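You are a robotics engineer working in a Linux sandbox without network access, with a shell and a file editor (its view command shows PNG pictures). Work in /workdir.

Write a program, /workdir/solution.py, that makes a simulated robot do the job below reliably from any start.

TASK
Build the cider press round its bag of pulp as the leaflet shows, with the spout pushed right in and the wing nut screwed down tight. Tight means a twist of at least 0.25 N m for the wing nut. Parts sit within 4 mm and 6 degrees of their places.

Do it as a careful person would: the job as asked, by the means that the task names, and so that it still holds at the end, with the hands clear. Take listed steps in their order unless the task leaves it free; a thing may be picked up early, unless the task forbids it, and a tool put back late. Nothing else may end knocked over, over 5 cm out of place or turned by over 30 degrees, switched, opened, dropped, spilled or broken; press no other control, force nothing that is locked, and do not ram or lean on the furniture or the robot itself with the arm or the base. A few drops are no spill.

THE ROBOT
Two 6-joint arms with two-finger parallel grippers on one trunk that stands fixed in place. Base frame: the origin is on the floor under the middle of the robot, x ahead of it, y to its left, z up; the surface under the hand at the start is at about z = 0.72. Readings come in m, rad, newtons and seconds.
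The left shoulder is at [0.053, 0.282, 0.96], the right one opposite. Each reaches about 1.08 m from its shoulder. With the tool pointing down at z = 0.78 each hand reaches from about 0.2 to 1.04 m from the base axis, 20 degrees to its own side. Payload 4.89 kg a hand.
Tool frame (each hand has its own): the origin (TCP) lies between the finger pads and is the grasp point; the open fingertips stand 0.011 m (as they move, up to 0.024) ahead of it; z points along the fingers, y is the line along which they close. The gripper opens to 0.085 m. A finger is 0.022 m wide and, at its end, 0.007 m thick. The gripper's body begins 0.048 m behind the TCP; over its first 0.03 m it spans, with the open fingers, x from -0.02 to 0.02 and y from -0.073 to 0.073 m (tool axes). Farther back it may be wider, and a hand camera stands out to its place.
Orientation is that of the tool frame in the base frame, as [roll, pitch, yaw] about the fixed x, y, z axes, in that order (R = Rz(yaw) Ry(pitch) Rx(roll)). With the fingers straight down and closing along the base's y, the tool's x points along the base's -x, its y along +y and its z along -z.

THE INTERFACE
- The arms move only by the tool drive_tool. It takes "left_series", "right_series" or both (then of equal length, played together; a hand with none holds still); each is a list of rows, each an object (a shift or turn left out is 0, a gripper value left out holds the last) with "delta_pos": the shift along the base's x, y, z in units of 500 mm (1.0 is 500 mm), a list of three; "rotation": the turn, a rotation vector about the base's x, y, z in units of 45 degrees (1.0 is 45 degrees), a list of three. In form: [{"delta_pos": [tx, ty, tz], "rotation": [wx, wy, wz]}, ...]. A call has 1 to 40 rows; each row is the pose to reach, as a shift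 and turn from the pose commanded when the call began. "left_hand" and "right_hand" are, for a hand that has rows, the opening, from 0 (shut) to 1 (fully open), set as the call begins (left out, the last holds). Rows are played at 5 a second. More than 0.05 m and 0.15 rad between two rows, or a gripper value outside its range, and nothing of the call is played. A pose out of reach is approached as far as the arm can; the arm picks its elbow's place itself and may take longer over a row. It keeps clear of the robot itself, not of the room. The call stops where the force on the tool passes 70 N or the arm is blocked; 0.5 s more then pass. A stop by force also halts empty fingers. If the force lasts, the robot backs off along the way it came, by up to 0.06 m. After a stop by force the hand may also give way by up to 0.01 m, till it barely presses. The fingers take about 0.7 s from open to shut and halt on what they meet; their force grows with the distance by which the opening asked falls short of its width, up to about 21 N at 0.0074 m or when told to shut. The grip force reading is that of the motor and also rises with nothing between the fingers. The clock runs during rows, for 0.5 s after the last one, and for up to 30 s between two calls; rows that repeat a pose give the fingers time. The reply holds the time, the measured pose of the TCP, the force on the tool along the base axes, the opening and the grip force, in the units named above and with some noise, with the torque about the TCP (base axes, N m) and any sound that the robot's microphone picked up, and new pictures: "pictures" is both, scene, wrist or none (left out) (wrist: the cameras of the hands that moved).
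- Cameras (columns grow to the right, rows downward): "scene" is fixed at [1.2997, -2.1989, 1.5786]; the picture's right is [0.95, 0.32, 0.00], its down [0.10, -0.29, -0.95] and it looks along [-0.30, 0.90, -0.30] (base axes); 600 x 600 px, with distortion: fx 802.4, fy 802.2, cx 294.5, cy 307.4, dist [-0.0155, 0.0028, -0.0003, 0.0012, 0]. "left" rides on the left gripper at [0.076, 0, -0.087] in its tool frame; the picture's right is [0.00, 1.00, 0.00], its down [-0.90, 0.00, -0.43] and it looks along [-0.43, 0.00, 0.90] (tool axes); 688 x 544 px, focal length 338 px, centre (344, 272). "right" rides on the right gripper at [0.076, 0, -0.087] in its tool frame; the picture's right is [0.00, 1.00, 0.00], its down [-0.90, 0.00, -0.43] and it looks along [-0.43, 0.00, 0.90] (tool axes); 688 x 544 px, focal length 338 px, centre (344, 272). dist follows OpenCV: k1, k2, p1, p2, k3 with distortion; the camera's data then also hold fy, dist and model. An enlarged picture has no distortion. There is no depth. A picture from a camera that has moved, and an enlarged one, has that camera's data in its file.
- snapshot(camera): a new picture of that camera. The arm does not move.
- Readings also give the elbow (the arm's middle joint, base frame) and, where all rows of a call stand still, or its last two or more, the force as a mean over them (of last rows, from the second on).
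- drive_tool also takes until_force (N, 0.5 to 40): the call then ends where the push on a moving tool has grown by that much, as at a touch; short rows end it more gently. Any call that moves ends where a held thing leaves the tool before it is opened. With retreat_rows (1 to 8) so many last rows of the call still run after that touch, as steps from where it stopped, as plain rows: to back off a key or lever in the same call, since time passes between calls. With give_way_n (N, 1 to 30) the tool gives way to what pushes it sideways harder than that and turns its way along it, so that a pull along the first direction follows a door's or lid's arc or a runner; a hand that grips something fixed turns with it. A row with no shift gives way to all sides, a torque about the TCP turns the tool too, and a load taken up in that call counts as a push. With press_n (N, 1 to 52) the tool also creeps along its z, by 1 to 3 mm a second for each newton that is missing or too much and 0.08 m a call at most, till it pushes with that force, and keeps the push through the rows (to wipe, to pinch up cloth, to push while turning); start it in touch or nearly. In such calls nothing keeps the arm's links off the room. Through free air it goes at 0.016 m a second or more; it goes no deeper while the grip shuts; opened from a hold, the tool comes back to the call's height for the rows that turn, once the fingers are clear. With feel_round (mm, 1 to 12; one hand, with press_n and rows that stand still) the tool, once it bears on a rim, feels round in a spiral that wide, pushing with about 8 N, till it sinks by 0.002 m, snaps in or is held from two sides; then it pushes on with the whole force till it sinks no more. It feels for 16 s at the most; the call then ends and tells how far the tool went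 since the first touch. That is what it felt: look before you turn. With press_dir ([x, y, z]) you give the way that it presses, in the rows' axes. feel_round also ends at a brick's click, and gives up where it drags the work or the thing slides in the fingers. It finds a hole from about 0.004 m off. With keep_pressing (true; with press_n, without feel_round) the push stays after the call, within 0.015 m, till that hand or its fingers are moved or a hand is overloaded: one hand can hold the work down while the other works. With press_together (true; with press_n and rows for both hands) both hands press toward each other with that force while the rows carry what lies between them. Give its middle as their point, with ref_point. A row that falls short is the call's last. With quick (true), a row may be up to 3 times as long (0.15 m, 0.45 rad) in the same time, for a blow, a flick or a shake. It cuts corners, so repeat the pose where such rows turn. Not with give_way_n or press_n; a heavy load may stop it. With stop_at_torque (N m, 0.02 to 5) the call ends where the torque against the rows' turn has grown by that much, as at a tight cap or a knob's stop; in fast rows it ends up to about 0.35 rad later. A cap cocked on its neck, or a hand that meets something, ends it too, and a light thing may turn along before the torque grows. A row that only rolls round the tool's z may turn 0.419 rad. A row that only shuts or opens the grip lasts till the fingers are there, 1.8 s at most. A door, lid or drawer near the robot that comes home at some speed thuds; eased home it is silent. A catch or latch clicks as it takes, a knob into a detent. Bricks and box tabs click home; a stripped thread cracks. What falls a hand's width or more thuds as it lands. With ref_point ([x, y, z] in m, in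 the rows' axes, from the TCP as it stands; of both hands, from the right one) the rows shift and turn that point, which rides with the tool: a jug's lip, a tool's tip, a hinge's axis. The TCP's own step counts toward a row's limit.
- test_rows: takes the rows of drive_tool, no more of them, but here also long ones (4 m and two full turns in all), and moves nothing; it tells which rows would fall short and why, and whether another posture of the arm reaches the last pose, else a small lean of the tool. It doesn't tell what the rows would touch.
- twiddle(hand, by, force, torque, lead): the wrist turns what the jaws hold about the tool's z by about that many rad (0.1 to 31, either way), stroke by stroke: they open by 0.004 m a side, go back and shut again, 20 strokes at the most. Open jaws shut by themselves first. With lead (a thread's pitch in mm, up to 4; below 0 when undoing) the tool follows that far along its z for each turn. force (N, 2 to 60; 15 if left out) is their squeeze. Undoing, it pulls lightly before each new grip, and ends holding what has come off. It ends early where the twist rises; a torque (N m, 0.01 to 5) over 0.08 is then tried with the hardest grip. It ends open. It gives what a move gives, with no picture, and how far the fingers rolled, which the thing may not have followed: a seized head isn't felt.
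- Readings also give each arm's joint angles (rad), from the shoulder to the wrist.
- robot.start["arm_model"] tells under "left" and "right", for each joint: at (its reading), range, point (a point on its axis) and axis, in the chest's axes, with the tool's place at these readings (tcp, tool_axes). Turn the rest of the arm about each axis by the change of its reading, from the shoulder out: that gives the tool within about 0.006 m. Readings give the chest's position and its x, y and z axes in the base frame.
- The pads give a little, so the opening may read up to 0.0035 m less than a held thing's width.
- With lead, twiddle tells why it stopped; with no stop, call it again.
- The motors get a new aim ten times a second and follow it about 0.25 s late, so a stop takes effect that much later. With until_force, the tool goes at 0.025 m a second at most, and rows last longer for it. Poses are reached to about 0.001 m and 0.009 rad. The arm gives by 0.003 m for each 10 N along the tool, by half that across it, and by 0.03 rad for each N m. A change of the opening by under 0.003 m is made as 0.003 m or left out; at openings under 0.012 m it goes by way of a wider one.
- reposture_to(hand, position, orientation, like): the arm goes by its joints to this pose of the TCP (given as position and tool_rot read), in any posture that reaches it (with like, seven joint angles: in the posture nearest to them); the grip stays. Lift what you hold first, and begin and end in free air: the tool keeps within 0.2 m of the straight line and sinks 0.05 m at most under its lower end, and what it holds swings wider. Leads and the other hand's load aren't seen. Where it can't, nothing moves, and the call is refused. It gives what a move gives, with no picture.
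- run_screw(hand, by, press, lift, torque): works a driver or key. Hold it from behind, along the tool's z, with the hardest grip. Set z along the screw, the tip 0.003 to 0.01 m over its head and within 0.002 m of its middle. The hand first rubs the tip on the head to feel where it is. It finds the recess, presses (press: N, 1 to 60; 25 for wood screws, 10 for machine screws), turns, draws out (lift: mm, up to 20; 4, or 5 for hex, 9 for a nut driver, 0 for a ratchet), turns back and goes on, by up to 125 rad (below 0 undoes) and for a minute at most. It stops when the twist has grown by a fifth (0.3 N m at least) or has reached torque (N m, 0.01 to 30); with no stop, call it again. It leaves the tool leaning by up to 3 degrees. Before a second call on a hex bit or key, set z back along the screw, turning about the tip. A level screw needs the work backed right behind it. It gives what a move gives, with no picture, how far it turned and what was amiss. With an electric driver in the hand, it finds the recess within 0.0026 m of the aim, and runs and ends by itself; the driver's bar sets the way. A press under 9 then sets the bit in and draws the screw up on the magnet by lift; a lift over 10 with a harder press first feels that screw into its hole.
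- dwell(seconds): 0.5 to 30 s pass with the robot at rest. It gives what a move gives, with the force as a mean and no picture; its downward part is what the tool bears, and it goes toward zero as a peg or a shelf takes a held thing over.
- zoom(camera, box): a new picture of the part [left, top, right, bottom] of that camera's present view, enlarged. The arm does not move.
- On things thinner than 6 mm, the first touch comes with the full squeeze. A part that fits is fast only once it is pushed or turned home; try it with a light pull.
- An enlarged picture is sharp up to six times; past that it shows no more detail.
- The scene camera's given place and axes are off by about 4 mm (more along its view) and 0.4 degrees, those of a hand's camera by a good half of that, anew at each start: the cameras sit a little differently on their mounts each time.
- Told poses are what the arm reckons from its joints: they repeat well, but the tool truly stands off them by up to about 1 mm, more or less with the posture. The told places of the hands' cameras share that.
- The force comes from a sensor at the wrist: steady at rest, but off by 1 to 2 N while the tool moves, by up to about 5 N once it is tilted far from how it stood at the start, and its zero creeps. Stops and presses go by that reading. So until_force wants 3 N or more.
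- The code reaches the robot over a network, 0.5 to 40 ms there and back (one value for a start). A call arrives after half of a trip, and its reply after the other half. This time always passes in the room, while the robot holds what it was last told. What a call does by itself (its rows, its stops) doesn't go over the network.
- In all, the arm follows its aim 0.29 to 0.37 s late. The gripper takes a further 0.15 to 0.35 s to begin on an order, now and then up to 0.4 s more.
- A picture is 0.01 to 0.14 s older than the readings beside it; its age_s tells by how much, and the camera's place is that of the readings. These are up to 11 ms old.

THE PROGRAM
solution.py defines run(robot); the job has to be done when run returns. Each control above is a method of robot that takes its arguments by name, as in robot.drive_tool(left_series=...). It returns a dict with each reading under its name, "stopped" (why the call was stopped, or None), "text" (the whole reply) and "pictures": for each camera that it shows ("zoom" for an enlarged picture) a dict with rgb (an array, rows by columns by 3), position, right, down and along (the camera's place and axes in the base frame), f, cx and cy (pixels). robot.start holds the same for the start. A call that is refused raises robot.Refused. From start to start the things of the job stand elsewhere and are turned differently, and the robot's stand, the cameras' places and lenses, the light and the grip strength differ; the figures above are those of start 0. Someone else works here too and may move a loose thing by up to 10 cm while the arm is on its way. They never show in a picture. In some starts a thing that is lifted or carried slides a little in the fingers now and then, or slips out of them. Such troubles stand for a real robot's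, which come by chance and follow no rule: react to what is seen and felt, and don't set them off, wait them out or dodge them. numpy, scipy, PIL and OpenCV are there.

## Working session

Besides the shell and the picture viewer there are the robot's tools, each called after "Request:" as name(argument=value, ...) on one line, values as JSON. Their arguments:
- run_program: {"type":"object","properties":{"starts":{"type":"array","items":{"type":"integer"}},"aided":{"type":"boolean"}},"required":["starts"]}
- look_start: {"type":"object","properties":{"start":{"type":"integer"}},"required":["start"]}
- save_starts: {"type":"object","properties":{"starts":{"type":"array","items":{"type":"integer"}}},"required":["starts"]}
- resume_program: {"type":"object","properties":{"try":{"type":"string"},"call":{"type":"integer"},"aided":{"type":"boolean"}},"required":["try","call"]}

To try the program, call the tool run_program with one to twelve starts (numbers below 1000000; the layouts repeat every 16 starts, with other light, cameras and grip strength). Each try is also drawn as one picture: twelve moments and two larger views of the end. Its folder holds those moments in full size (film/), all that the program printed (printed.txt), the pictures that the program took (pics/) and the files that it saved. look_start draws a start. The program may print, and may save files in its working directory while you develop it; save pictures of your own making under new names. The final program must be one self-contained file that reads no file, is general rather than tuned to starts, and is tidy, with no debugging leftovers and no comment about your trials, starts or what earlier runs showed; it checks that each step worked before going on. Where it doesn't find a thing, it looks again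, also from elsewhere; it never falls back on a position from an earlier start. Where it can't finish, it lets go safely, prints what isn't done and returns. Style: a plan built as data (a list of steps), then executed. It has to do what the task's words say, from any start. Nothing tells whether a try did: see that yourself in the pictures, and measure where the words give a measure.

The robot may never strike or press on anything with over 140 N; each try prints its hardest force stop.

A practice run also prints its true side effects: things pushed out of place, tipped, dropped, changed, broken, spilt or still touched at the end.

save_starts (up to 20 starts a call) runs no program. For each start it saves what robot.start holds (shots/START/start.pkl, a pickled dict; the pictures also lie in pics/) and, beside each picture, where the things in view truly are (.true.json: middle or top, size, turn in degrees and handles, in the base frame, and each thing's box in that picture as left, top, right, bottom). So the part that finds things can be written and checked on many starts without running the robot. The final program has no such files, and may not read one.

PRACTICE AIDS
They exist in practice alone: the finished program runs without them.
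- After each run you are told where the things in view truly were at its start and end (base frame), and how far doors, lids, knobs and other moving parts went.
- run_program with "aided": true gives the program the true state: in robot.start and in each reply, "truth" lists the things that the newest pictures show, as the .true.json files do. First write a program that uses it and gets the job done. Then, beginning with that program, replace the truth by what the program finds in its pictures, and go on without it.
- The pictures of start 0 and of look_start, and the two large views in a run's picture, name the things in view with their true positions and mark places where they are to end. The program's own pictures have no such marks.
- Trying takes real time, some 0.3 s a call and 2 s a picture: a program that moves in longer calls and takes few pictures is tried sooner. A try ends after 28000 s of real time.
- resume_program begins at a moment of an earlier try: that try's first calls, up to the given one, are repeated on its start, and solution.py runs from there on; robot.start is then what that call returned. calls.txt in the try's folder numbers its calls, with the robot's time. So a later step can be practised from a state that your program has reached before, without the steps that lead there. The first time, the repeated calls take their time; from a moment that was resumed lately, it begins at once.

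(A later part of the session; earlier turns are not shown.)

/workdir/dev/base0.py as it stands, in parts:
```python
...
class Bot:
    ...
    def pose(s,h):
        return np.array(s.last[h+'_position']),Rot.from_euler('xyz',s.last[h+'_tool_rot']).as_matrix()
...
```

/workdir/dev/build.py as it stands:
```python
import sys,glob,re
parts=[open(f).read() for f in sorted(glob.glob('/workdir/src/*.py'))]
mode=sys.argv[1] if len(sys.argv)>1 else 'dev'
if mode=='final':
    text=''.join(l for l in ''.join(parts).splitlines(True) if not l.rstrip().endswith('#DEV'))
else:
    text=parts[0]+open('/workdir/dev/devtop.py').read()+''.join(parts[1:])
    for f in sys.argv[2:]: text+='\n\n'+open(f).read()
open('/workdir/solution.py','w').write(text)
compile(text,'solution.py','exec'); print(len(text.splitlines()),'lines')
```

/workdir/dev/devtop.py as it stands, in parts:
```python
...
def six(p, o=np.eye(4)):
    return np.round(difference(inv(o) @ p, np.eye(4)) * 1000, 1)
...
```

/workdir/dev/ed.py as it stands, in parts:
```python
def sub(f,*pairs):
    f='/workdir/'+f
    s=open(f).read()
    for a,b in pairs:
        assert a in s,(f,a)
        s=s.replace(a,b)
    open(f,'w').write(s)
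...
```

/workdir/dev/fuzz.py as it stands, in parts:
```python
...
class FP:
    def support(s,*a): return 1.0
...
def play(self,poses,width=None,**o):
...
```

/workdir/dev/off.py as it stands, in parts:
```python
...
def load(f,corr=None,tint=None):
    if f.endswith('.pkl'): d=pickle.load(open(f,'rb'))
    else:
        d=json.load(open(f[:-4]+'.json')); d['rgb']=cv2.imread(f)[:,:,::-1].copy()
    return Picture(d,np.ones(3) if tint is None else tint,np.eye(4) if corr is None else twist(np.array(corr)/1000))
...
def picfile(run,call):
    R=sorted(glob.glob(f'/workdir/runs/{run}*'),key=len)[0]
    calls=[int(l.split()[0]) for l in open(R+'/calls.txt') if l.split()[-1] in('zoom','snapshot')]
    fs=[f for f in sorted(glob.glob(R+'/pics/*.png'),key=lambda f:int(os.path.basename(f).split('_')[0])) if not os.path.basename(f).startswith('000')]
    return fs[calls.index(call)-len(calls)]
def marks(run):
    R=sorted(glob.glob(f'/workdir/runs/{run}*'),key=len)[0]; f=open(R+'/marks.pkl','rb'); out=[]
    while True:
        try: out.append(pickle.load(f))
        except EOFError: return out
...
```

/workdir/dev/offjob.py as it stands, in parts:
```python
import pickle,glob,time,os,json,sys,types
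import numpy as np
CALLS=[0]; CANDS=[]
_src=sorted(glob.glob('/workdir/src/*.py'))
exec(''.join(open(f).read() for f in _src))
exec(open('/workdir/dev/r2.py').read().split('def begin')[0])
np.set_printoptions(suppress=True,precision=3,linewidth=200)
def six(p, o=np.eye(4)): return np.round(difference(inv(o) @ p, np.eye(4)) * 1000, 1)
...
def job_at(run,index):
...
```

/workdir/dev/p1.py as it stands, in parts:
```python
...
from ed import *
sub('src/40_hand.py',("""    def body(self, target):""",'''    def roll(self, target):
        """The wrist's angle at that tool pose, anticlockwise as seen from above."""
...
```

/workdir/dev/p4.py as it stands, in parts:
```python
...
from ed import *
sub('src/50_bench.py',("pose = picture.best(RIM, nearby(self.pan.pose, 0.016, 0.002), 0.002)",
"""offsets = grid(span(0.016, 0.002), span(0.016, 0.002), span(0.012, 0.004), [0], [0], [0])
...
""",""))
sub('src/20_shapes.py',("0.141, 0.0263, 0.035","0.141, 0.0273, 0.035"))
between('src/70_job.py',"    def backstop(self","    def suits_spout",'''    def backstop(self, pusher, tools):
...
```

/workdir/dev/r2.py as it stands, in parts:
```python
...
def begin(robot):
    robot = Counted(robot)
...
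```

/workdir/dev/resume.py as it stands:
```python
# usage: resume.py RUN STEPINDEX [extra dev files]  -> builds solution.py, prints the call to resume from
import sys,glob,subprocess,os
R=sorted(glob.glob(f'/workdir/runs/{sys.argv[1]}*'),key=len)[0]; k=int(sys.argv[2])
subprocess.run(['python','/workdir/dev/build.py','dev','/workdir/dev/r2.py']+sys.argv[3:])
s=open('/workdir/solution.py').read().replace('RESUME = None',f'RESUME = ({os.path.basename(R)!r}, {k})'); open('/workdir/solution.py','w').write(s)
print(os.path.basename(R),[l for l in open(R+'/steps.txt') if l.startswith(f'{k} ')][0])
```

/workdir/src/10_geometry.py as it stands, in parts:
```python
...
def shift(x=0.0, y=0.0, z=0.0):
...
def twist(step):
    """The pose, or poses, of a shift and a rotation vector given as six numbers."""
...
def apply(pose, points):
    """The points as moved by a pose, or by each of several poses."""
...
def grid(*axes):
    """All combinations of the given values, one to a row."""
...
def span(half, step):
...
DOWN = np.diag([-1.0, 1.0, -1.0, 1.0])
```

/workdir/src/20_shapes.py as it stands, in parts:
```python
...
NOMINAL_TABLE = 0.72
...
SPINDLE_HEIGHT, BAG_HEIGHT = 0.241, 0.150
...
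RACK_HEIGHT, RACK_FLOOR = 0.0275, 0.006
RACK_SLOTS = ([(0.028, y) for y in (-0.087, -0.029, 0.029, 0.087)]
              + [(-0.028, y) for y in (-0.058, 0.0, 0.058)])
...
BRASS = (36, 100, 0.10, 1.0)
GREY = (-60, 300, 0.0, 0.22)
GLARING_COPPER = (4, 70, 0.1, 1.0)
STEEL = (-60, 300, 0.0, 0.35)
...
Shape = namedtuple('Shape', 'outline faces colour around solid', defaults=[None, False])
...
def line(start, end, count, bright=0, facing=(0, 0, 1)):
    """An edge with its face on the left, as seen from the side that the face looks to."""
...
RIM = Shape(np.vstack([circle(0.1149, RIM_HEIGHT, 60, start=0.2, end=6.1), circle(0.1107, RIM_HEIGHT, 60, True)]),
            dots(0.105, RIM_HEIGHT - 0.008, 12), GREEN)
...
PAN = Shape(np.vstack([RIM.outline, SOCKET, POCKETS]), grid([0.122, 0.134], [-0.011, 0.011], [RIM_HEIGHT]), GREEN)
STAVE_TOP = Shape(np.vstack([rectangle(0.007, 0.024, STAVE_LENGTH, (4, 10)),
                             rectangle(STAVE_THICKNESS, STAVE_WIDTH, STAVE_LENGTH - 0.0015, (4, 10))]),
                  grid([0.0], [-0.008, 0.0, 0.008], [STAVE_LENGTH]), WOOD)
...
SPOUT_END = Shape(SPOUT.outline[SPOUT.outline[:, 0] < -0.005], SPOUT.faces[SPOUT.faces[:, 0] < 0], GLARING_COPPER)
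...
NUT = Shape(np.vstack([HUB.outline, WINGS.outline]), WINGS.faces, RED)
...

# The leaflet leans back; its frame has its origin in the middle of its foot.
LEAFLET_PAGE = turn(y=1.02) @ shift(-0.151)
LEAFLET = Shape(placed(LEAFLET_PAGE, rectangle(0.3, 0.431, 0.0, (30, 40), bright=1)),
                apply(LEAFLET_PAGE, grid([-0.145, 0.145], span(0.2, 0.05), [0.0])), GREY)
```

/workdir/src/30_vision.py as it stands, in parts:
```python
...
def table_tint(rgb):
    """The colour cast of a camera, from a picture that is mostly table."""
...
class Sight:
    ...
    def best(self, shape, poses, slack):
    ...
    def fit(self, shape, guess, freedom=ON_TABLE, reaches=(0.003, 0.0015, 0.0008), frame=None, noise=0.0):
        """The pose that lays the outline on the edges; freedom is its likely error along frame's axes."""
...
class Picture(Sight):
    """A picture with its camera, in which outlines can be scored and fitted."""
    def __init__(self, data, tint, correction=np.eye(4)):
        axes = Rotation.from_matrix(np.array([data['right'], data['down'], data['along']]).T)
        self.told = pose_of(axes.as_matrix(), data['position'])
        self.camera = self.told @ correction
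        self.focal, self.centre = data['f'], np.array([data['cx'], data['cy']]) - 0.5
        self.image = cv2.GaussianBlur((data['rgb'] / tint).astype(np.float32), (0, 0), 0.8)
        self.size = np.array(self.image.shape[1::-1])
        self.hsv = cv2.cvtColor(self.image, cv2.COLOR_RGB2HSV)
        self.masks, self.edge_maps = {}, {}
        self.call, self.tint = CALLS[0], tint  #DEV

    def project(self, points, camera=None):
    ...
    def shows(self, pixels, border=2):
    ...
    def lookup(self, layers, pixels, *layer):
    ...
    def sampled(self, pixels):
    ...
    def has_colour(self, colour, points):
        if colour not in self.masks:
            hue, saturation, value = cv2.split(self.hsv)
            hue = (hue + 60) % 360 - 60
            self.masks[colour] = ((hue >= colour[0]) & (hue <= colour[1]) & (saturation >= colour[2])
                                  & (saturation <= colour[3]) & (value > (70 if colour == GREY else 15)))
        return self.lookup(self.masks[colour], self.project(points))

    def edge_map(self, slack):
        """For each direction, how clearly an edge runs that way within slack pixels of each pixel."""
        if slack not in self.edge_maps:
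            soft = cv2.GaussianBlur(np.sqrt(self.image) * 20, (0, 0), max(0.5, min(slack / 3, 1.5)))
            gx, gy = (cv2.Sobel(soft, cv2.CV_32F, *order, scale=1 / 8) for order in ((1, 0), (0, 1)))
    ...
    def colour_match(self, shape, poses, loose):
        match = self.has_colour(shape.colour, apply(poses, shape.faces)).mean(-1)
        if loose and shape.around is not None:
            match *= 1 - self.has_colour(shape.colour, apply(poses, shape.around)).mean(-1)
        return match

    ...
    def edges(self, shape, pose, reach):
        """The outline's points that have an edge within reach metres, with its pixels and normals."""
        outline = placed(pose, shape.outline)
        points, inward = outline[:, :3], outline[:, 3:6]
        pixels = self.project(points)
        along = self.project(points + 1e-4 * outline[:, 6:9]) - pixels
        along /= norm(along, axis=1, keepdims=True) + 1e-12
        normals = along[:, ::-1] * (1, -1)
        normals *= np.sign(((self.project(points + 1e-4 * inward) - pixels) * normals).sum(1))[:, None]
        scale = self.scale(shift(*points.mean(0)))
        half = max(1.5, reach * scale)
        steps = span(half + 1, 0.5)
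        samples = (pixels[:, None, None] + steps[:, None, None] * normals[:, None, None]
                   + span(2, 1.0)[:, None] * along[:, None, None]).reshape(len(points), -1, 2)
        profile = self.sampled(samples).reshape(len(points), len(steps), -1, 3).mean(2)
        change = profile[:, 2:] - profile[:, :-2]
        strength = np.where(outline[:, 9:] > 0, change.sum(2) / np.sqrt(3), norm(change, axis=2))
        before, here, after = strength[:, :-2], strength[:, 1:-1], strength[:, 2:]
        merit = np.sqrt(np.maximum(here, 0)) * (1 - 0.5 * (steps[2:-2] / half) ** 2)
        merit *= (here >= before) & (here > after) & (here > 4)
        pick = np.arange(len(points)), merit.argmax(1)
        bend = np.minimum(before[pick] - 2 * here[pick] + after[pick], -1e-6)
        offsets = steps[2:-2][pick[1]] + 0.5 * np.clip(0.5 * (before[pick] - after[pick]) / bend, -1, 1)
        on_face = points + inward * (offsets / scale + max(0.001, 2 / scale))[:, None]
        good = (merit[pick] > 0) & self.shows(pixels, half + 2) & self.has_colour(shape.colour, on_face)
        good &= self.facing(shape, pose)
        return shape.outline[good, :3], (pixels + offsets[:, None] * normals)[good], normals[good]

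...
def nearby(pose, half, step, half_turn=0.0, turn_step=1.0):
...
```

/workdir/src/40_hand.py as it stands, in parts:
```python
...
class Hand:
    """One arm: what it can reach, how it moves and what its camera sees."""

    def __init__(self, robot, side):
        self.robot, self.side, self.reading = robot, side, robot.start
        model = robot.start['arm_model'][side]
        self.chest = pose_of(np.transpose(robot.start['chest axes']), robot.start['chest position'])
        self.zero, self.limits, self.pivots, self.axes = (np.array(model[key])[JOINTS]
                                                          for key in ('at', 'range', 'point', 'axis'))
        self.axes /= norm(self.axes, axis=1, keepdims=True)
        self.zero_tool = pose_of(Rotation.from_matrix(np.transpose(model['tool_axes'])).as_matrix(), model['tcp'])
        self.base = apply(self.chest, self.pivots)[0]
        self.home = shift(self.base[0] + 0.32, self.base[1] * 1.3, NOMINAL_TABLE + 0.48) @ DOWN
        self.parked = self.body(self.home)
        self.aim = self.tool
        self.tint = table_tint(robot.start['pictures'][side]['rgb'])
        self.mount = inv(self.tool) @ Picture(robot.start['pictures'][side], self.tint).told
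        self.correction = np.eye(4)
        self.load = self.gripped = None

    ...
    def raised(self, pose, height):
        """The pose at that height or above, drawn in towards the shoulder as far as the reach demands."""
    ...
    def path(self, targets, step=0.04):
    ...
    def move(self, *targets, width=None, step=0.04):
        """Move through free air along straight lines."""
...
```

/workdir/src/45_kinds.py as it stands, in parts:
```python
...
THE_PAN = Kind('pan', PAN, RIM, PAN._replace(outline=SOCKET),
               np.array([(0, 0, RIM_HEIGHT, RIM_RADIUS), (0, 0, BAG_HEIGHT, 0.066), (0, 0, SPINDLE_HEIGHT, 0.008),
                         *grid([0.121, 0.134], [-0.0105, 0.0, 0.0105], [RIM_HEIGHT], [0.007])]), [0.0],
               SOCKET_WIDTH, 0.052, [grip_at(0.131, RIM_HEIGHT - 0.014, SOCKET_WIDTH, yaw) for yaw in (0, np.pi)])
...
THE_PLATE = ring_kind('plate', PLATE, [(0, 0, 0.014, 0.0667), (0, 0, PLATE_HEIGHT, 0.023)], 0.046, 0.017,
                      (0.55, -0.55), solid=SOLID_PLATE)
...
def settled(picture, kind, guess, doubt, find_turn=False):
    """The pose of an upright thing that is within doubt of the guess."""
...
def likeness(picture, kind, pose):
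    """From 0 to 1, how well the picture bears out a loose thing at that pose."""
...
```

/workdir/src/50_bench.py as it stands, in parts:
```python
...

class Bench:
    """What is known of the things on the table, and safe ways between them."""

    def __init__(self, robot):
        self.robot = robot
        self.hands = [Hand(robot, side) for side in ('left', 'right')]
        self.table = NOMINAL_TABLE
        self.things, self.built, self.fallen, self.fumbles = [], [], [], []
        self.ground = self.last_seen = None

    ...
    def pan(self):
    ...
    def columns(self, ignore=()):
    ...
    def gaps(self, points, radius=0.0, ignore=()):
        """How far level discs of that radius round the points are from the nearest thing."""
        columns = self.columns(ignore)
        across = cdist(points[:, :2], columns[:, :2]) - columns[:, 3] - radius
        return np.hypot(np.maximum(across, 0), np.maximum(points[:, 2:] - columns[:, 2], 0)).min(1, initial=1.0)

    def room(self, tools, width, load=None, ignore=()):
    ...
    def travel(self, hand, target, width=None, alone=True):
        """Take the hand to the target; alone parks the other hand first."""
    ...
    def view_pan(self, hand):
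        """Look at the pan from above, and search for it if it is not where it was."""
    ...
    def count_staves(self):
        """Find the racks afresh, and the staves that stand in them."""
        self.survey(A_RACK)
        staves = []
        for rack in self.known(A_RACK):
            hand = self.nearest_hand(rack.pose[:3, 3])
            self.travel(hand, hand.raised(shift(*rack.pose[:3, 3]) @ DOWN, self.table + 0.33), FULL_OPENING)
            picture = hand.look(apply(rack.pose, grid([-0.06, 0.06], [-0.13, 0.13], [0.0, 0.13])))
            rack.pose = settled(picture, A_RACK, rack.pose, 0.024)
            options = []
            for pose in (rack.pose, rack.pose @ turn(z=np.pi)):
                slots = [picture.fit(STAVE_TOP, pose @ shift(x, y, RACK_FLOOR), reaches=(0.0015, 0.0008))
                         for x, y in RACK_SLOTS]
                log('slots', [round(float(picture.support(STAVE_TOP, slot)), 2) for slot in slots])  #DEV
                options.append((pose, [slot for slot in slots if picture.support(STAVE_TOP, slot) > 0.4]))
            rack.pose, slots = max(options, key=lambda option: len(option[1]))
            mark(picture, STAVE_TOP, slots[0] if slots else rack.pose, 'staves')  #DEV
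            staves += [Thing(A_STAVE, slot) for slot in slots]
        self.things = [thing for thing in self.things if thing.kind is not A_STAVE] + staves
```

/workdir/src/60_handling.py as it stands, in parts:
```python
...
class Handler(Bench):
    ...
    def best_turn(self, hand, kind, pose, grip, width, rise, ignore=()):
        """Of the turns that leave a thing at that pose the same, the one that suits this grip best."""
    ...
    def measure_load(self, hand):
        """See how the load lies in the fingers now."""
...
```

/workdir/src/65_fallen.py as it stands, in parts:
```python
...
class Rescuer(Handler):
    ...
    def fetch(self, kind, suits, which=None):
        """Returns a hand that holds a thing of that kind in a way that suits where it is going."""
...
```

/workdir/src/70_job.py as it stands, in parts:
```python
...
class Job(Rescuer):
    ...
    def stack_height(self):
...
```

View /workdir/pics/m1.png

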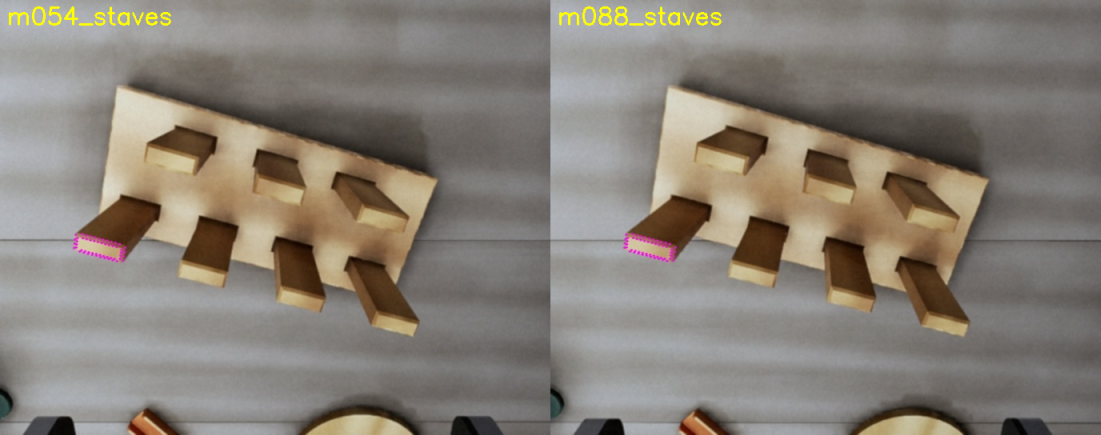

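```bash
cd /workdir && cat dev/ed.py; cp -r src dev/bak/src_022; cat > /tmp/e.py <<'E'
import sys; sys.path.insert(0,'/workdir/dev')
from ed import *
sub('30_vision.py','''        self.masks, self.edge_maps = {}, {}
''','''        self.glare = data['rgb'].max(2) > 247
        self.masks, self.edge_maps = {}, {}
''')
sub('30_vision.py','''        return self.lookup(self.masks[colour], self.project(points))
''','''        return self.lookup(self.masks[colour], self.project(points))

    def may_have_colour(self, colour, points):
        """Whether the points have that colour, or are so bright that their colour is lost."""
        return self.has_colour(colour, points) | self.lookup(self.glare, self.project(points))
''')
sub('30_vision.py','''        match = self.has_colour(shape.colour, apply(poses, shape.faces)).mean(-1)
''','''        faces = apply(poses, shape.faces)
        match = np.minimum(self.may_have_colour(shape.colour, faces).mean(-1),
                           4 * self.has_colour(shape.colour, faces).mean(-1) + (shape.colour in (GREY, STEEL)))
''')
sub('30_vision.py','''self.shows(pixels, half + 2) & self.has_colour(shape.colour, on_face)''','''self.shows(pixels, half + 2) & self.may_have_colour(shape.colour, on_face)''')
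sub('20_shapes.py','''# The leaflet leans back;''','''# The table's left edge, and how far beyond it the fence stands.
TABLE_END = Shape(line((0.1, 0, 0), (-0.2, 0, 0), 30), grid(span(0.1, 0.02), [-0.008, -0.03], [0.0]), STEEL,
                  grid(span(0.1, 0.02), [0.008, 0.03], [0.0]))
FENCE_GAP = 0.15

# The leaflet leans back;''')
sub('50_bench.py','''class Bench:
''','''def fence_line(start):
    """The y of the fence, from the table's edge in the first picture; if that is not clear, close by the arm."""
    data = start['pictures']['left']
    edges = shift(start['left_position'][0], 0, NOMINAL_TABLE) @ twist(grid([0], np.arange(0.42, 0.9, 0.004), *[[0]] * 4))
    scores = Picture(data, table_tint(data['rgb'])).scores(TABLE_END, edges, 0.004, loose=True)
    return edges[scores.argmax() if scores.max() > 0.4 else 0, 1, 3] + FENCE_GAP


class Bench:
''')
sub('50_bench.py','''        self.hands = [Hand(robot, side) for side in ('left', 'right')]
''','''        self.fence = fence_line(robot.start)
        self.hands = [Hand(robot, side, self.fence) for side in ('left', 'right')]
''')
sub('50_bench.py','''        return np.hypot(np.maximum(across, 0), np.maximum(points[:, 2:] - columns[:, 2], 0)).min(1, initial=1.0)
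''','''        gaps = np.hypot(np.maximum(across, 0), np.maximum(points[:, 2:] - columns[:, 2], 0)).min(1, initial=1.0)
        return np.minimum(gaps, self.fence - points[:, 1] - np.ravel(radius))
''')
sub('50_bench.py','''from the nearest thing."""''','''from the nearest thing or the fence."""''')
sub('40_hand.py','''def __init__(self, robot, side):''','''def __init__(self, robot, side, fence):''')
sub('40_hand.py','''shift(self.base[0] + 0.32, self.base[1] * 1.3, NOMINAL_TABLE + 0.48) @ DOWN''','''shift(self.base[0] + 0.32, min(self.base[1] * 1.3, fence - 0.13), NOMINAL_TABLE + 0.48) @ DOWN''')
sub('50_bench.py','''                slots = [picture.fit(STAVE_TOP, pose @ shift(x, y, RACK_FLOOR), reaches=(0.0015, 0.0008))
                         for x, y in RACK_SLOTS]
''','''                guesses = [nearby(pose @ shift(x, y, RACK_FLOOR), 0.004, 0.0005) for x, y in RACK_SLOTS]
                slots = [picture.fit(STAVE_TOP, picture.best(STAVE_TOP, poses, 0.0005), reaches=(0.001, 0.0008))
                         for poses in guesses]
''')
E
python /tmp/e.py && cat > dev/f1.py <<'E'
import sys; sys.path.insert(0,'/workdir/dev')
from offjob import *
for l in range(52):
    st=pickle.load(open(f'/workdir/shots/{l}/start.pkl','rb'))
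    data=st['pictures']['left']
    edges = shift(st['left_position'][0], 0, NOMINAL_TABLE) @ twist(grid([0], np.arange(0.42, 0.9, 0.004), *[[0]] * 4))
    s=Picture(data, table_tint(data['rgb'])).scores(TABLE_END, edges, 0.004, loose=True)
    print('%d:%.3f/%.2f'%(l,fence_line(st)-FENCE_GAP,s.max()),end=' ' if l%16<15 else '\n')
E
python dev/f1.py
```

```text
def sub(f,*pairs):
    f='/workdir/'+f
    s=open(f).read()
    for a,b in pairs:
        assert a in s,(f,a)
        s=s.replace(a,b)
    open(f,'w').write(s)
def between(f,a,b,new):
    f='/workdir/'+f
    s=open(f).read(); i=s.index(a); j=s.index(b,i) if b else len(s)
    open(f,'w').write(s[:i]+new+s[j:])
0 edge y [0.552 0.552 0.552] leaflet [ 0.395 -0.471] start tool [0.5  0.26 1.12] base [0.06 0.42 0.96]
1 edge y [0.49 0.49 0.49] leaflet [ 0.378 -0.538] start tool [0.57 0.18 1.1 ] base [0.06 0.42 0.96]
2 edge y [0.552 0.552 0.552] leaflet [ 0.415 -0.395] start tool [0.61 0.2  1.13] base [0.06 0.42 0.96]
3 edge y [0.5 0.5 0.5] leaflet [ 0.361 -0.521] start tool [0.66 0.2  1.04] base [0.06 0.42 0.96]
4 edge y [0.498 0.498 0.498] leaflet [ 0.374 -0.553] start tool [0.53 0.18 1.11] base [0.06 0.42 0.96]
5 edge y [0.498 0.498 0.498] leaflet [ 0.359 -0.562] start tool [0.55 0.12 1.04] base [0.06 0.42 0.96]
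6 edge y [0.496 0.496 0.496] leaflet [ 0.338 -0.529] start tool [0.54 0.14 1.1 ] base [0.06 0.42 0.96]
7 edge y [0.498 0.498 0.498] leaflet [ 0.383 -0.518] start tool [0.61 0.15 1.04] base [0.06 0.42 0.96]
8 edge y [0.552 0.552 0.554] leaflet [ 0.416 -0.507] start tool [0.57 0.29 1.07] base [0.06 0.42 0.96]
9 edge y [0.498 0.498 0.498] leaflet [ 0.38  -0.543] start tool [0.67 0.29 1.05] base [0.06 0.42 0.96]
10 edge y [0.596 0.596 0.598] leaflet [ 0.423 -0.455] start tool [0.61 0.35 1.13] base [0.06 0.42 0.96]
11 edge y [0.65 0.65 0.65] leaflet [ 0.418 -0.412] start tool [0.56 0.47 1.06] base [0.06 0.42 0.96]
12 edge y [0.544 0.544 0.544] leaflet [ 0.427 -0.496] start tool [0.64 0.32 1.06] base [0.06 0.42 0.96]
13 edge y [0.448 0.45  0.45 ] leaflet [ 0.469 -0.565] start tool [0.47 0.09 1.14] base [0.06 0.42 0.96]
14 edge y [0.55 0.55 0.55] leaflet [ 0.43  -0.508] start tool [0.6  0.28 1.14] base [0.06 0.42 0.96]
15 edge y [0.498 0.498 0.498] leaflet [ 0.521 -0.557] start tool [0.64 0.21 1.09] base [0.06 0.42 0.96]Traceback (most recent call last):
  File "/tmp/e.py", line 3, in <module>
    sub('30_vision.py','''        self.masks, self.edge_maps = {}, {}
    ~~~^^^^^^^^^^^^^^^^^^^^^^^^^^^^^^^^^^^^^^^^^^^^^^^^^^^^^^^^^^^^^^
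    ''','''        self.glare = data['rgb'].max(2) > 247
    ^^^^^^^^^^^^^^^^^^^^^^^^^^^^^^^^^^^^^^^^^^^^^^^^^^^^
            self.masks, self.edge_maps = {}, {}
            ^^^^^^^^^^^^^^^^^^^^^^^^^^^^^^^^^^^
    ''')
    ^^^^
  File "/workdir/dev/ed.py", line 3, in sub
    s=open(f).read()
      ~~~~^^^
FileNotFoundError: [Errno 2] No such file or directory: '/workdir/30_vision.py'
```

```bash
cd /workdir && cat >> dev/ed.py <<'E'
def rep(f,a,b):
    sub('src/'+f,(a,b))
E
sed -i "s/^sub(/rep(/" /tmp/e.py && python /tmp/e.py && cat > dev/f1.py <<'E'
import sys; sys.path.insert(0,'/workdir/dev')
from offjob import *
for l in range(52):
    st=pickle.load(open(f'/workdir/shots/{l}/start.pkl','rb'))
    data=st['pictures']['left']
    edges = shift(st['left_position'][0], 0, NOMINAL_TABLE) @ twist(grid([0], np.arange(0.42, 0.9, 0.004), *[[0]] * 4))
    s=Picture(data, table_tint(data['rgb'])).scores(TABLE_END, edges, 0.004, loose=True)
    print('%d:%.3f/%.2f'%(l,fence_line(st)-FENCE_GAP,s.max()),end=' ' if l%16<15 else '\n')
E
python dev/f1.py
```

```text
0:0.552/0.84 1:0.492/0.80 2:0.552/0.86 3:0.500/0.71 4:0.496/0.88 5:0.496/0.43 6:0.496/0.84 7:0.500/0.57 8:0.552/0.79 9:0.500/0.49 10:0.596/0.81 11:0.652/0.70 12:0.544/0.75 13:0.448/0.90 14:0.548/0.77 15:0.496/0.84
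16:0.552/0.82 17:0.500/0.80 18:0.548/0.83 19:0.500/0.82 20:0.496/0.72 21:0.496/0.70 22:0.500/0.88 23:0.492/0.66 24:0.548/0.77 25:0.500/0.79 26:0.600/0.69 27:0.652/0.60 28:0.552/0.90 29:0.448/0.89 30:0.552/0.67 31:0.500/0.90
32:0.548/0.69 33:0.500/0.82 34:0.548/0.84 35:0.500/0.86 36:0.500/0.85 37:0.492/0.89 38:0.500/0.87 39:0.500/0.82 40:0.552/0.80 41:0.500/0.73 42:0.596/0.86 43:0.652/0.74 44:0.548/0.89 45:0.452/0.83 46:0.552/0.81 47:0.500/0.80
48:0.548/0.84 49:0.496/0.85 50:0.544/0.61 51:0.496/0.88 
```

```bash
cd /workdir && sed -i 's/scores.max() > 0.4 else 0, 1, 3/scores.max() > 0.25 else 0, 1, 3/' src/50_bench.py && cat > dev/gl.py <<'E'
# regression of the checks under other exposure: gl.py RUN TARGET_MEDIAN [tint factor]
import sys; sys.path.insert(0,'/workdir/dev')
from off import *
import collections
def log(*a): pass
import off; off.log=log
run=sys.argv[1]; target=float(sys.argv[2]); tf=float(sys.argv[3]) if len(sys.argv)>3 else 1
st=pickle.load(open('/workdir/dev/starts/%s.pkl'%run.split('start')[1],'rb'))
rgb=st['pictures']['right']['rgb']; gain=target/np.median(rgb[:280].reshape(-1,3).mean(1)) if target else 1
K={k.name:k for k in vars(off).values() if isinstance(k,Kind)}
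res=collections.defaultdict(list); rng=np.random.default_rng(0); cnt=collections.Counter()
for m in marks(run):
    tag=m['tag']; cnt[tag]+=1
    if tag in('pan','close stave','set stave','held stave') and cnt[tag]%3: continue
    if tag=='nut' and cnt[tag]%3: continue
    f=picfile(run,m['call']); d=json.load(open(f[:-4]+'.json')); raw=cv2.imread(f)[:,:,::-1].copy()
    def pic(g,t):
        d['rgb']=np.clip(raw*g,0,255).astype(np.uint8); p=Picture(d,m['tint']*(t**0.5,1,t**-0.5)); p.camera=m['camera']; return p
    p=pic(gain,tf); pose=m['pose']; guess=pose@shift(*rng.normal(size=2)*0.001); w=tag.split(' ',1)
    if tag in K and tag!='leaflet' and not (tag=='pan' and cnt[tag]>1):
        k=K[tag]
        if likeness(pic(1,1),k,pose)<0.33: continue
        q=settled(p,k,guess,0.004,True); s=likeness(p,k,q); tag='spot '+tag
    elif w[0] in('close','set'):
        k=K[w[1]]; q=settled(p,k,guess,0.004); s=p.support(k.outer,q,0.0006)
    elif w[0]=='held':
        k=K[w[1]]; sh=k.held or k.shape; q=p.fit(sh,pose); s=p.support(sh,q,0.0006)
    elif tag in('pan','view'): q=p.fit(PAN,guess); s=p.support(RIM,q)
    elif tag=='socket': q=pose; s=p.support(THE_PAN.marks,q)
    elif tag=='spout in': q=pose; s=p.support(SPOUT_END,q,0.0006)
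    elif tag=='nut': q=p.fit(NUT,guess); s=p.support(NUT,q)
    elif tag=='leaflet': q=pose; s=p.support(LEAFLET,q,0.003)
    else: continue
    res[tag].append((s,norm((q-pose)[:3,3])*1000))
print(run,'gain %.2f'%gain,' | '.join('%s %.2f%s'%(t,min(x[0] for x in v),' E%.1f'%max(x[1] for x in v) if max(x[1] for x in v)>0.5 else '') for t,v in res.items()))
E
export OMP_NUM_THREADS=1; (python dev/gl.py 022_start22 0; python dev/gl.py 022_start22 230; python dev/gl.py 022_start22 110 1.3) > /tmp/a.txt 2>&1 & (python dev/gl.py 022_start30 0;  python dev/gl.py 022_start30 230; python dev/gl.py 022_start30 110 1.3) > /tmp/b.txt 2>&1; wait; cat /tmp/a.txt /tmp/b.txt
```

```text
022_start22 gain 1.00 leaflet 0.82 | spot rack 0.75 | spot hoop 0.98 | spot wing nut 0.80 | spot block 1.00 | spot spout 0.93 | spot plate 0.83 | spot washer 1.00 | close spout 1.00 | view 0.92 | held spout 0.91 | socket 1.00 | spout in 1.00 | pan 0.02 | close stave 0.82 | held stave 0.59 | set stave 0.93 | close hoop 0.87 | held hoop 0.28 | set hoop 0.88 | close plate 0.95 | held plate 0.86 | set plate 0.78 | close block 0.95 | held block 0.89 | set block 0.82 | close washer 1.00 | held washer 0.90 | set washer 0.97 | close wing nut 0.93 | held wing nut 0.78 | set wing nut 0.89 | nut 0.68
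022_start22 gain 1.34 leaflet 0.66 | spot rack 0.75 | spot hoop 0.99 | spot wing nut 0.80 | spot block 1.00 | spot spout 0.93 | spot plate 0.92 | spot washer 0.50 | close spout 1.00 | view 0.92 | held spout 0.91 | socket 1.00 | spout in 1.00 | pan 0.03 | close stave 0.82 | held stave 0.65 | set stave 0.93 | close hoop 0.88 | held hoop 0.30 | set hoop 0.86 | close plate 0.95 | held plate 0.86 | set plate 0.78 | close block 0.94 | held block 0.90 | set block 0.86 | close washer 1.00 | held washer 0.90 | set washer 0.99 | close wing nut 0.93 | held wing nut 0.83 | set wing nut 0.90 | nut 0.70
022_start22 gain 0.64 leaflet 0.00 | spot rack 0.09 | spot hoop 0.00 E7.1 | spot wing nut 0.77 | spot block 0.13 | spot spout 0.82 | spot plate 0.20 | spot washer 0.08 | close spout 0.93 | view 0.75 | held spout 0.78 | socket 0.97 | spout in 1.00 | pan 0.03 | close stave 0.71 | held stave 0.54 | set stave 0.84 | close hoop 0.01 E4.3 | held hoop 0.00 | set hoop 0.01 E7.1 | close plate 0.43 | held plate 0.28 | set plate 0.36 | close block 0.70 | held block 0.84 | set block 0.40 | close washer 0.56 | held washer 0.71 | set washer 0.84 | close wing nut 0.91 | held wing nut 0.76 | set wing nut 0.88 | nut 0.68
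022_start30 gain 1.00 leaflet 0.92 | spot rack 0.75 | spot hoop 0.89 | spot wing nut 0.78 | spot block 0.96 | spot washer 1.00 | spot spout 0.95 | spot plate 0.99 | close spout 0.97 | view 0.92 | held spout 0.86 E1.4 | socket 0.67 | spout in 1.00 | pan 0.34 | close stave 0.88 | held stave 0.57 E0.7 | set stave 0.93 | close hoop 0.88 | held hoop 0.26 | set hoop 0.88 | close plate 0.93 | held plate 0.89 | set plate 0.76 | close block 1.00 | held block 0.71 | set block 0.86 | close washer 1.00 | held washer 0.96 | set washer 0.88 | close wing nut 0.93 | held wing nut 0.75 | set wing nut 0.89 | nut 0.73
022_start30 gain 1.50 leaflet 0.44 | spot rack 0.71 | spot hoop 0.97 | spot wing nut 0.78 | spot block 0.94 | spot washer 1.00 | spot spout 0.98 | spot plate 1.00 | close spout 0.97 | view 0.92 | held spout 0.86 E1.4 | socket 0.67 | spout in 1.00 | pan 0.36 | close stave 0.89 | held stave 0.57 E0.6 | set stave 0.93 | close hoop 0.87 | held hoop 0.25 | set hoop 0.81 | close plate 0.93 | held plate 0.80 | set plate 0.78 | close block 1.00 | held block 0.72 | set block 0.86 | close washer 1.00 | held washer 0.97 | set washer 0.88 | close wing nut 0.93 | held wing nut 0.78 | set wing nut 0.89 | nut 0.74
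022_start30 gain 0.72 leaflet 0.00 | spot rack 0.09 | spot hoop 0.00 E9.7 | spot wing nut 0.78 | spot block 0.04 | spot washer 1.00 | spot spout 0.94 | spot plate 0.66 | close spout 0.93 | view 0.67 | held spout 0.86 E1.4 | socket 0.27 | spout in 1.00 | pan 0.07 | close stave 0.82 | held stave 0.35 E0.8 | set stave 0.93 | close hoop 0.00 E6.0 | held hoop 0.01 E3.1 | set hoop 0.00 E7.4 | close plate 0.69 | held plate 0.42 | set plate 0.60 | close block 0.60 | held block 0.68 | set block 0.76 | close washer 1.00 | held washer 0.91 | set washer 0.72 | close wing nut 0.93 | held wing nut 0.68 | set wing nut 0.89 | nut 0.72
```

```bash
cd /workdir && cat > dev/f3.py <<'E'
import sys; sys.path.insert(0,'/workdir/dev')
from offjob import *
for l in eval(sys.argv[1]):
    st=pickle.load(open(f'/workdir/shots/{l}/start.pkl','rb')); out=[]; worst=0
    for s in ('left','right'):
        d=st['pictures'][s]; t=table_tint(d['rgb']); p=Picture(d,t); o=[]
        for y in np.arange(0.4,-0.7,-0.2):
            pts=grid(np.arange(0.3,0.85,0.005),y+span(0.05,0.005),[0.72]); px=p.project(pts); ok=p.shows(px)
            c=p.sampled(px[ok][None])[0] if ok.sum()>200 else np.zeros((0,3))
            c=c[(np.ptp(c,axis=1)<0.33*c.max(1))&(c.max(1)>45)&((c*t).max(1)<245)] if len(c) else c
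            if len(c)<100: o.append('   -    '); continue
            r=np.median(c[:,0]/c[:,2]); worst=max(worst,abs(np.log(r))); o.append('%.2f/%3d'%(r,np.median(c)))
        out.append('t%.2f '%(t[0]/t[2])+' '.join(o))
    if worst>float(sys.argv[2]): print('%3d'%l,' || '.join(out))
E
python dev/f3.py "range(52)" 0.06
```

```text
  3 t1.18 1.01/112 1.00/150 0.97/165 0.92/183    -        -     || t1.15    -     1.01/150 0.99/169 0.96/176 0.95/199 0.93/213
  7 t1.23 1.01/156 0.99/183 0.97/206 0.94/212    -        -     || t1.20    -     1.02/167 1.02/178 0.99/183 0.98/190 0.97/196
  8 t1.22 1.01/109 1.01/158 0.99/179 0.93/204    -        -     || t1.31 1.00/ 87 1.01/114 1.00/133 0.96/144 0.97/152 0.91/170
 10 t1.26 1.01/166 0.99/187 0.95/195 0.92/209    -        -     || t1.22 0.99/164 1.03/162 0.98/177 0.98/174 0.99/176 0.91/204
 14 t1.21 1.02/116 1.03/139 0.98/159 0.96/176    -        -     || t1.21 1.12/ 90 1.04/112 1.00/129 0.98/137 0.98/147 0.96/163
 15 t1.17 1.01/149 1.15/175 0.98/190 0.95/135    -        -     || t1.14    -     1.17/149 1.02/154 0.99/144 1.03/166 0.97/182
 17 t1.17 1.00/147 1.00/178 0.99/184 0.93/203    -        -     || t1.12    -     1.02/161 1.03/168 0.98/176 1.01/187 0.99/197
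 19 t1.24 1.01/124 1.01/152 0.98/171 0.94/188 0.91/207    -     || t1.27    -     0.99/143 0.99/153 0.96/159 0.95/182 0.93/192
 20 t1.26 1.01/118 0.98/142 0.97/153 0.91/159 0.90/186    -     || t1.24    -     1.00/170 1.01/177 0.97/181 0.96/199 0.95/199
 31 t1.12 0.99/113 1.05/148 1.00/170 0.99/171 1.25/185    -     || t1.18    -     1.06/138 1.01/167 0.99/172 1.01/184 0.97/205
 34 t1.22 1.00/151 1.02/175 0.95/186 0.92/199    -        -     || t1.20    -        -     1.03/170 1.01/180 1.08/160 0.97/201
 37 t1.09 1.00/139 1.01/160 0.98/175 0.94/184 0.93/201    -     || t1.11    -     1.00/159 1.01/158 0.99/170 0.99/174 0.99/182
 45 t1.16 1.01/144 1.03/184 0.99/215 0.99/170 0.93/142    -     || t1.16    -     1.06/126 1.03/166 1.02/180 1.00/188 1.00/192
 47 t1.07 0.99/118 1.12/151 1.00/164 0.79/122    -        -     || t1.11    -     1.08/128 1.01/153 1.00/160 0.99/170 0.97/201
 48 t1.22 1.00/103 0.99/122 0.99/105 0.96/147    -        -     || t1.25    -     1.01/135 1.00/129 0.99/130 0.98/137 0.94/165
 50 t1.31 1.00/114 1.02/132 0.97/137 0.95/165    -        -     || t1.24    -     1.06/108 1.02/120 0.99/132 1.03/113 0.97/155
 51 t1.64 1.00/ 83 1.01/ 98 0.99/105 0.94/119 0.91/132    -     || t1.30    -        -     1.03/147 0.98/151 0.99/169 0.98/182
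```

```bash
cd /workdir && export OMP_NUM_THREADS=1; (python dev/gl.py 022_start22 95 1.1; python dev/gl.py 022_start22 95 0.9) > /tmp/a.txt 2>&1 & (python dev/gl.py 022_start30 95 1.1; python dev/gl.py 022_start30 95 0.9) > /tmp/b.txt 2>&1; wait; cat /tmp/a.txt /tmp/b.txt | python -c "
import sys,re
for l in sys.stdin:
    print(l[:22],[x for x in l[22:].strip().split(' | ') if float(re.findall(r'\d\.\d\d',x)[0])<0.7 or ' E' in x])"
```

```text
022_start22 gain 0.55  ['spot rack 0.66', 'pan 0.02', 'held stave 0.65', 'close hoop 0.51', 'held hoop 0.04', 'set hoop 0.26', 'nut 0.68']
022_start22 gain 0.55  ['spot rack 0.00', 'spot plate 0.50', 'pan 0.02', 'held stave 0.65', 'held hoop 0.27', 'nut 0.68']
022_start30 gain 0.62  ['held spout 0.86 E1.4', 'socket 0.67', 'pan 0.33', 'held stave 0.50 E0.8', 'held hoop 0.19', 'held block 0.68', 'held wing nut 0.68']
022_start30 gain 0.62  ['spot rack 0.10', 'spot plate 0.32', 'held spout 0.85 E1.4', 'socket 0.67', 'pan 0.34', 'held stave 0.57 E0.8', 'held hoop 0.26', 'held block 0.68']
```

```bash
cd /workdir && cat > /tmp/e.py <<'E'
import sys; sys.path.insert(0,'/workdir/dev')
from ed import *
rep('20_shapes.py','GREY = (-60, 300, 0.0, 0.22)','GREY = (-60, 300, 0.0, 0.3)')
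rep('30_vision.py','(70 if colour == GREY else 15)','(60 if colour == GREY else 15)')
rep('30_vision.py','''            match *= 1 - self.has_colour(shape.colour, apply(poses, shape.around)).mean(-1)
''','''            vivid = (*shape.colour[:2], min(1.8 * shape.colour[2], 0.3), shape.colour[3])
            match *= 1 - self.has_colour(vivid, apply(poses, shape.around)).mean(-1)
''')
E
python /tmp/e.py; export OMP_NUM_THREADS=1; (python dev/gl.py 022_start22 95 1.1; python dev/gl.py 022_start22 95 0.9; python dev/gl.py 022_start21 0) > /tmp/a.txt 2>&1 & (python dev/gl.py 022_start30 95 1.1; python dev/gl.py 022_start30 95 0.9; python dev/gl.py 022_start29 0) > /tmp/b.txt 2>&1; wait; cat /tmp/a.txt /tmp/b.txt | python -c "
import sys,re
for l in sys.stdin:
    print(l[:22],[x for x in l[22:].strip().split(' | ') if float(re.findall(r'\d\.\d\d',x)[0])<0.7 or ' E' in x])"
```

```text
022_start22 gain 0.55  ['spot rack 0.66', 'pan 0.02', 'held stave 0.65', 'held hoop 0.28', 'nut 0.68']
022_start22 gain 0.55  ['spot rack 0.60', 'pan 0.02', 'held stave 0.65', 'held hoop 0.29', 'nut 0.68']
022_start21 gain 1.00  ['socket 0.37', 'pan 0.03 E0.8', 'held hoop 0.32']
022_start30 gain 0.62  ['held spout 0.86 E1.4', 'socket 0.67', 'pan 0.33', 'held stave 0.50 E0.8', 'held hoop 0.26', 'held block 0.68', 'held wing nut 0.68']
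022_start30 gain 0.62  ['held spout 0.85 E1.4', 'socket 0.67', 'pan 0.34', 'held stave 0.57 E0.8', 'held hoop 0.26', 'held block 0.68']
022_start29 gain 1.00  ['spot rack 0.50 E1.4', 'spot wing nut 0.63', 'pan 0.28', 'held stave 0.65 E0.5', 'held hoop 0.38', 'held washer 0.64']
```

```bash
cd /workdir && cat > dev/q1.py <<'E'
def run(robot):
    job, first = begin(robot)
    kind = THE_PLATE; height = job.stack_height(); seat = shift(z=height); mouth = SPINDLE_HEIGHT - height; clear = mouth + 0.015
    def placing(hand, grip): return job.best_turn(hand, kind, job.pan.pose @ seat, grip, kind.width + 0.012, clear)
    old = job.pan.pose
    job.view_pan(job.hands[0])
    hand = job.fetch(kind, lambda hand, grip: placing(hand, grip).rating)
    seat = inv(job.pan.pose) @ placing(hand, inv(hand.load.pose)).pose
    job.travel(hand, shift(z=clear) @ job.pan.pose @ seat @ inv(hand.load.pose))
    for name, nudge in TRIALS:
        try:
            job.measure_load(hand)
            place = job.pan.pose @ seat @ shift(*np.array(nudge) / 1000)
            target = place @ inv(hand.load.pose)
            hand.move(shift(z=clear) @ target)
            way = hand.way(hand.aim, shift(z=-0.008) @ target, 0.003, 0.02)
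            if name == 'plain': r = hand.play(way, until_force=5)
            if name == 'hard': r = hand.play(way, until_force=12)
            if name == 'give1': r = hand.play(way, until_force=8, give_way_n=1)
            if name == 'give2': r = hand.play(way, until_force=8, give_way_n=2.5)
            log('RESULT', name, nudge, six(hand.tool @ hand.load.pose, job.pan.pose @ seat), hand.force, (r or '')[:70])
            hand.aim = hand.tool
            hand.move(hand.raised(hand.aim, target[2, 3] + clear), step=0.02)
        except Exception as e:
            log('RESULT', name, nudge, 'EXC', str(e)[:200])
TRIALS = [(n, o) for n in ('plain', 'give2', 'give1', 'hard') for o in ((0, 0), (1.5, 0), (-1.5, 0), (0, 1.5), (0, -1.5))]
E
python dev/resume.py 022_start28 22 dev/q1.py
```

```text
2195 lines
022_start28 22 317 slip the plate on the spindle
```

Request:
resume_program(try="022_start28", call=317)

```text
start 28: the program ran to its end; ended at 943 s after 90 calls; force stops 0; side effects: cpress follower is still touched; picture: runs/024_start28/film.png
truly, at the start (base frame, m): press pan middle [0.69, -0.114, 0.84], turned 78.0 degrees; oak stave middle [0.63, -0.535, 0.79], turned 179.0 degrees; oak stave middle [0.631, -0.477, 0.79], turned 179.0 degrees; oak stave middle [0.631, -0.419, 0.79], turned 179.0 degrees; oak stave middle [0.632, -0.361, 0.79], turned 179.0 degrees; oak stave middle [0.574, -0.505, 0.79], turned 179.0 degrees; oak stave middle [0.575, -0.447, 0.79], turned 179.0 degrees; oak stave middle [0.576, -0.389, 0.79], turned 179.0 degrees; oak stave middle [0.582, 0.113, 0.79], turned -171.0 degrees; oak stave middle [0.573, 0.171, 0.79], turned -171.0 degrees; oak stave middle [0.563, 0.228, 0.79], turned -171.0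 degrees; oak stave middle [0.554, 0.285, 0.79], turned -171.0 degrees; oak stave middle [0.522, 0.133, 0.79], turned -171.0 degrees; oak stave middle [0.513, 0.19, 0.79], turned -171.0 degrees; oak stave middle [0.503, 0.247, 0.79], turned -171.0 degrees; basket hoop middle [0.769, -0.507, 0.741], turned -93.0 degrees
truly, at the end (base frame, m): press pan middle [0.682, -0.114, 0.84], turned 78.0 degrees; oak stave middle [0.595, -0.112, 0.834], turned -180.0 degrees; oak stave middle [0.603, -0.145, 0.834], turned 26.0 degrees; oak stave middle [0.653, -0.038, 0.834], turned -77.0 degrees; oak stave middle [0.686, -0.038, 0.834], turned -102.0 degrees; oak stave middle [0.624, -0.17, 0.834], turned -128.0 degrees; oak stave middle [0.654, -0.184, 0.834], turned -102.0 degrees; oak stave middle [0.687, -0.184, 0.834], turned -77.0 degrees; oak stave middle [0.745, -0.111, 0.834], turned 1.0 degrees; oak stave middle [0.716, -0.053, 0.834], turned 52.0 degrees; oak stave middle [0.603, -0.079, 0.834], turned 155.0 degrees; oak stave middle [0.623, -0.052, 0.834], turned -51.0 degrees; oak stave middle [0.717, -0.17, 0.834], turned -51.0 degrees; oak stave middle [0.738, -0.143, 0.834], turned -25.0 degrees; oak stave middle [0.737, -0.078, 0.834], turned -154.0 degrees; basket hoop middle [0.671, -0.112, 0.903], turned -102.0 degrees
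```

```bash
cd /workdir; grep "RESULT\|view pan\|fingers" runs/024_start28/log.txt | sed 's/fingers plate [^]]*] /   f /' | cut -c1-175
```

```text
[320] view pan left 0.4917 [-2.2, 1.6, -0.0, -0.0, -0.0, -11.5]
[328]    f [-2.1, 1.5, -0.1, -0.4, 7.9, -2.9]
[330] RESULT plain (0, 0) [-0.2, -0.1, -0.9, -1.4, 2.5, 3.7] [-0.8, 0.1, 0.4] stopped in row 38 (left hand): the force on the tool changed by as muc
[332]    f [-2.1, 1.7, -0.0, -0.5, 4.1, -3.7]
[334] RESULT plain (1.5, 0) [0.7, 0.0, 67.2, -3.5, 2.0, -4.2] [-0.7, -0.7, -2.0] stopped in row 15 (left hand): the force on the tool changed by as muc
[336]    f [-2.2, 1.4, -0.4, -0.4, 14.7, -2.8]
[338] RESULT plain (-1.5, 0) [-0.8, 0.1, -0.6, -1.5, -0.6, 5.6] [-0.4, -0.6, 0.2] stopped in row 38 (left hand): the force on the tool changed by as muc
[340]    f [-1.9, 1.1, -0.2, -0.2, 14.7, -1.4]
[342] RESULT plain (0, 1.5) [-0.5, 0.6, 61.0, -2.2, -1.7, -4.3] [-0.2, 0.3, -2.3] stopped in row 18 (left hand): the force on the tool changed by as muc
[344]    f [-2.3, 1.7, -0.0, -0.3, 14.0, -1.9]
[346] RESULT plain (0, -1.5) [0.2, -1.0, 75.4, -0.3, -2.1, 3.9] [-1.6, -0.6, -2.5] stopped in row 12 (left hand): the force on the tool changed by as muc
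[348]    f [-2.1, 1.1, 0.1, -0.3, 14.2, -2.0]
[350] RESULT give2 (0, 0) [0.2, -0.2, -0.9, -1.9, -0.2, -5.9] [-0.2, -0.2, -0.1] stopped in row 39 (left hand): the force on the tool changed by as muc
[352]    f [-2.1, 1.6, -0.3, -0.4, 14.0, -2.8]
[354] RESULT give2 (1.5, 0) [0.6, -0.2, -0.8, -3.3, -0.2, -4.5] [-0.6, -1.0, 0.6] stopped in row 38 (left hand): the force on the tool changed by as muc
[356]    f [-1.8, 1.5, -0.3, -0.5, 13.4, -3.7]
[358] RESULT give2 (-1.5, 0) [-1.1, -0.4, -0.6, -3.3, -5.2, 3.0] [-0.6, -0.1, 0.6] stopped in row 38 (left hand): the force on the tool changed by as muc
[360]    f [-2.5, 1.3, -0.3, -0.6, 18.3, -8.2]
[362] RESULT give2 (0, 1.5) [0.1, 0.7, -1.1, -0.9, 0.4, -2.2] [-0.8, -0.1, 0.6] stopped in row 39 (left hand): the force on the tool changed by as muc
[364]    f [-2.3, 1.4, -0.3, -1.2, 16.3, -9.1]
[366] RESULT give2 (0, -1.5) [0.2, -1.1, -1.1, -0.5, -2.9, -2.3] [-0.8, -0.7, 0.0] stopped in row 38 (left hand): the force on the tool changed by as muc
[368]    f [-2.2, 1.7, -0.1, -0.2, 17.8, -14.8]
[370] RESULT give1 (0, 0) [0.4, -0.0, -1.2, 2.0, -8.2, 1.7] [-0.6, 0.1, 0.2] stopped in row 39 (left hand): the force on the tool changed by as muc
[372]    f [-2.0, 1.4, -0.2, -1.1, 24.1, -8.3]
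[374] RESULT give1 (1.5, 0) [-0.8, -0.8, -0.8, -4.5, 7.7, -5.2] [-1.0, 0.1, 0.7] stopped in row 39 (left hand): the force on the tool changed by as muc
[376]    f [-2.3, 1.3, -0.4, -0.7, 15.7, -16.3]
[378] RESULT give1 (-1.5, 0) [0.3, -0.7, -1.1, -0.9, -43.2, 2.8] [-0.5, 0.6, 1.4] stopped in row 39 (left hand): the force on the tool changed by as muc
[380]    f [-2.2, 1.7, -0.5, -0.7, 57.7, -15.7]
[382] RESULT give1 (0, 1.5) [-0.2, 0.8, -0.9, -1.0, 0.8, 1.0] [-0.6, -0.1, 0.4] stopped in row 38 (left hand): the force on the tool changed by as muc
[384]    f [-2.2, 1.5, -0.8, -0.5, 56.4, -15.9]
[386] RESULT give1 (0, -1.5) [0.1, -0.8, -0.8, 0.6, -8.5, 0.4] [-0.9, -0.1, 1.1] stopped in row 38 (left hand): the force on the tool changed by as muc
[388]    f [-2.3, 1.6, -0.7, -1.0, 63.7, -12.7]
[390] RESULT hard (0, 0) [-0.3, -0.2, -1.0, -2.1, 4.8, -3.7] [-0.2, -0.2, 0.5] stopped in row 38 (left hand): the force on the tool changed by as muc
[392]    f [-2.4, 1.5, -0.9, -0.8, 59.8, -18.3]
[394] RESULT hard (1.5, 0) [1.5, -0.1, -0.9, -0.5, -0.1, -0.3] [-0.6, -0.4, 0.3] stopped in row 39 (left hand): the force on the tool changed by as muc
[396]    f [-1.8, 1.4, -0.6, -0.6, 63.7, -20.0]
[398] RESULT hard (-1.5, 0) [-1.0, -0.2, -0.9, -0.6, 2.8, -0.3] [-0.8, -0.1, -0.1] stopped in row 39 (left hand): the force on the tool changed by as muc
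[400]    f [-2.0, 1.4, -0.8, -0.5, 59.8, -22.9]
[402] RESULT hard (0, 1.5) [0.2, 1.0, -1.0, -1.8, 6.0, 2.7] [-0.8, 0.0, 0.3] stopped in row 38 (left hand): the force on the tool changed by as muc
[404]    f [-1.5, 1.3, -0.3, -0.5, 52.7, -27.0]
[406] RESULT hard (0, -1.5) [0.1, -1.2, -1.1, 1.9, -0.2, -3.6] [-2.2, 0.4, 0.7] stopped in row 39 (left hand): the force on the tool changed by as muc
```

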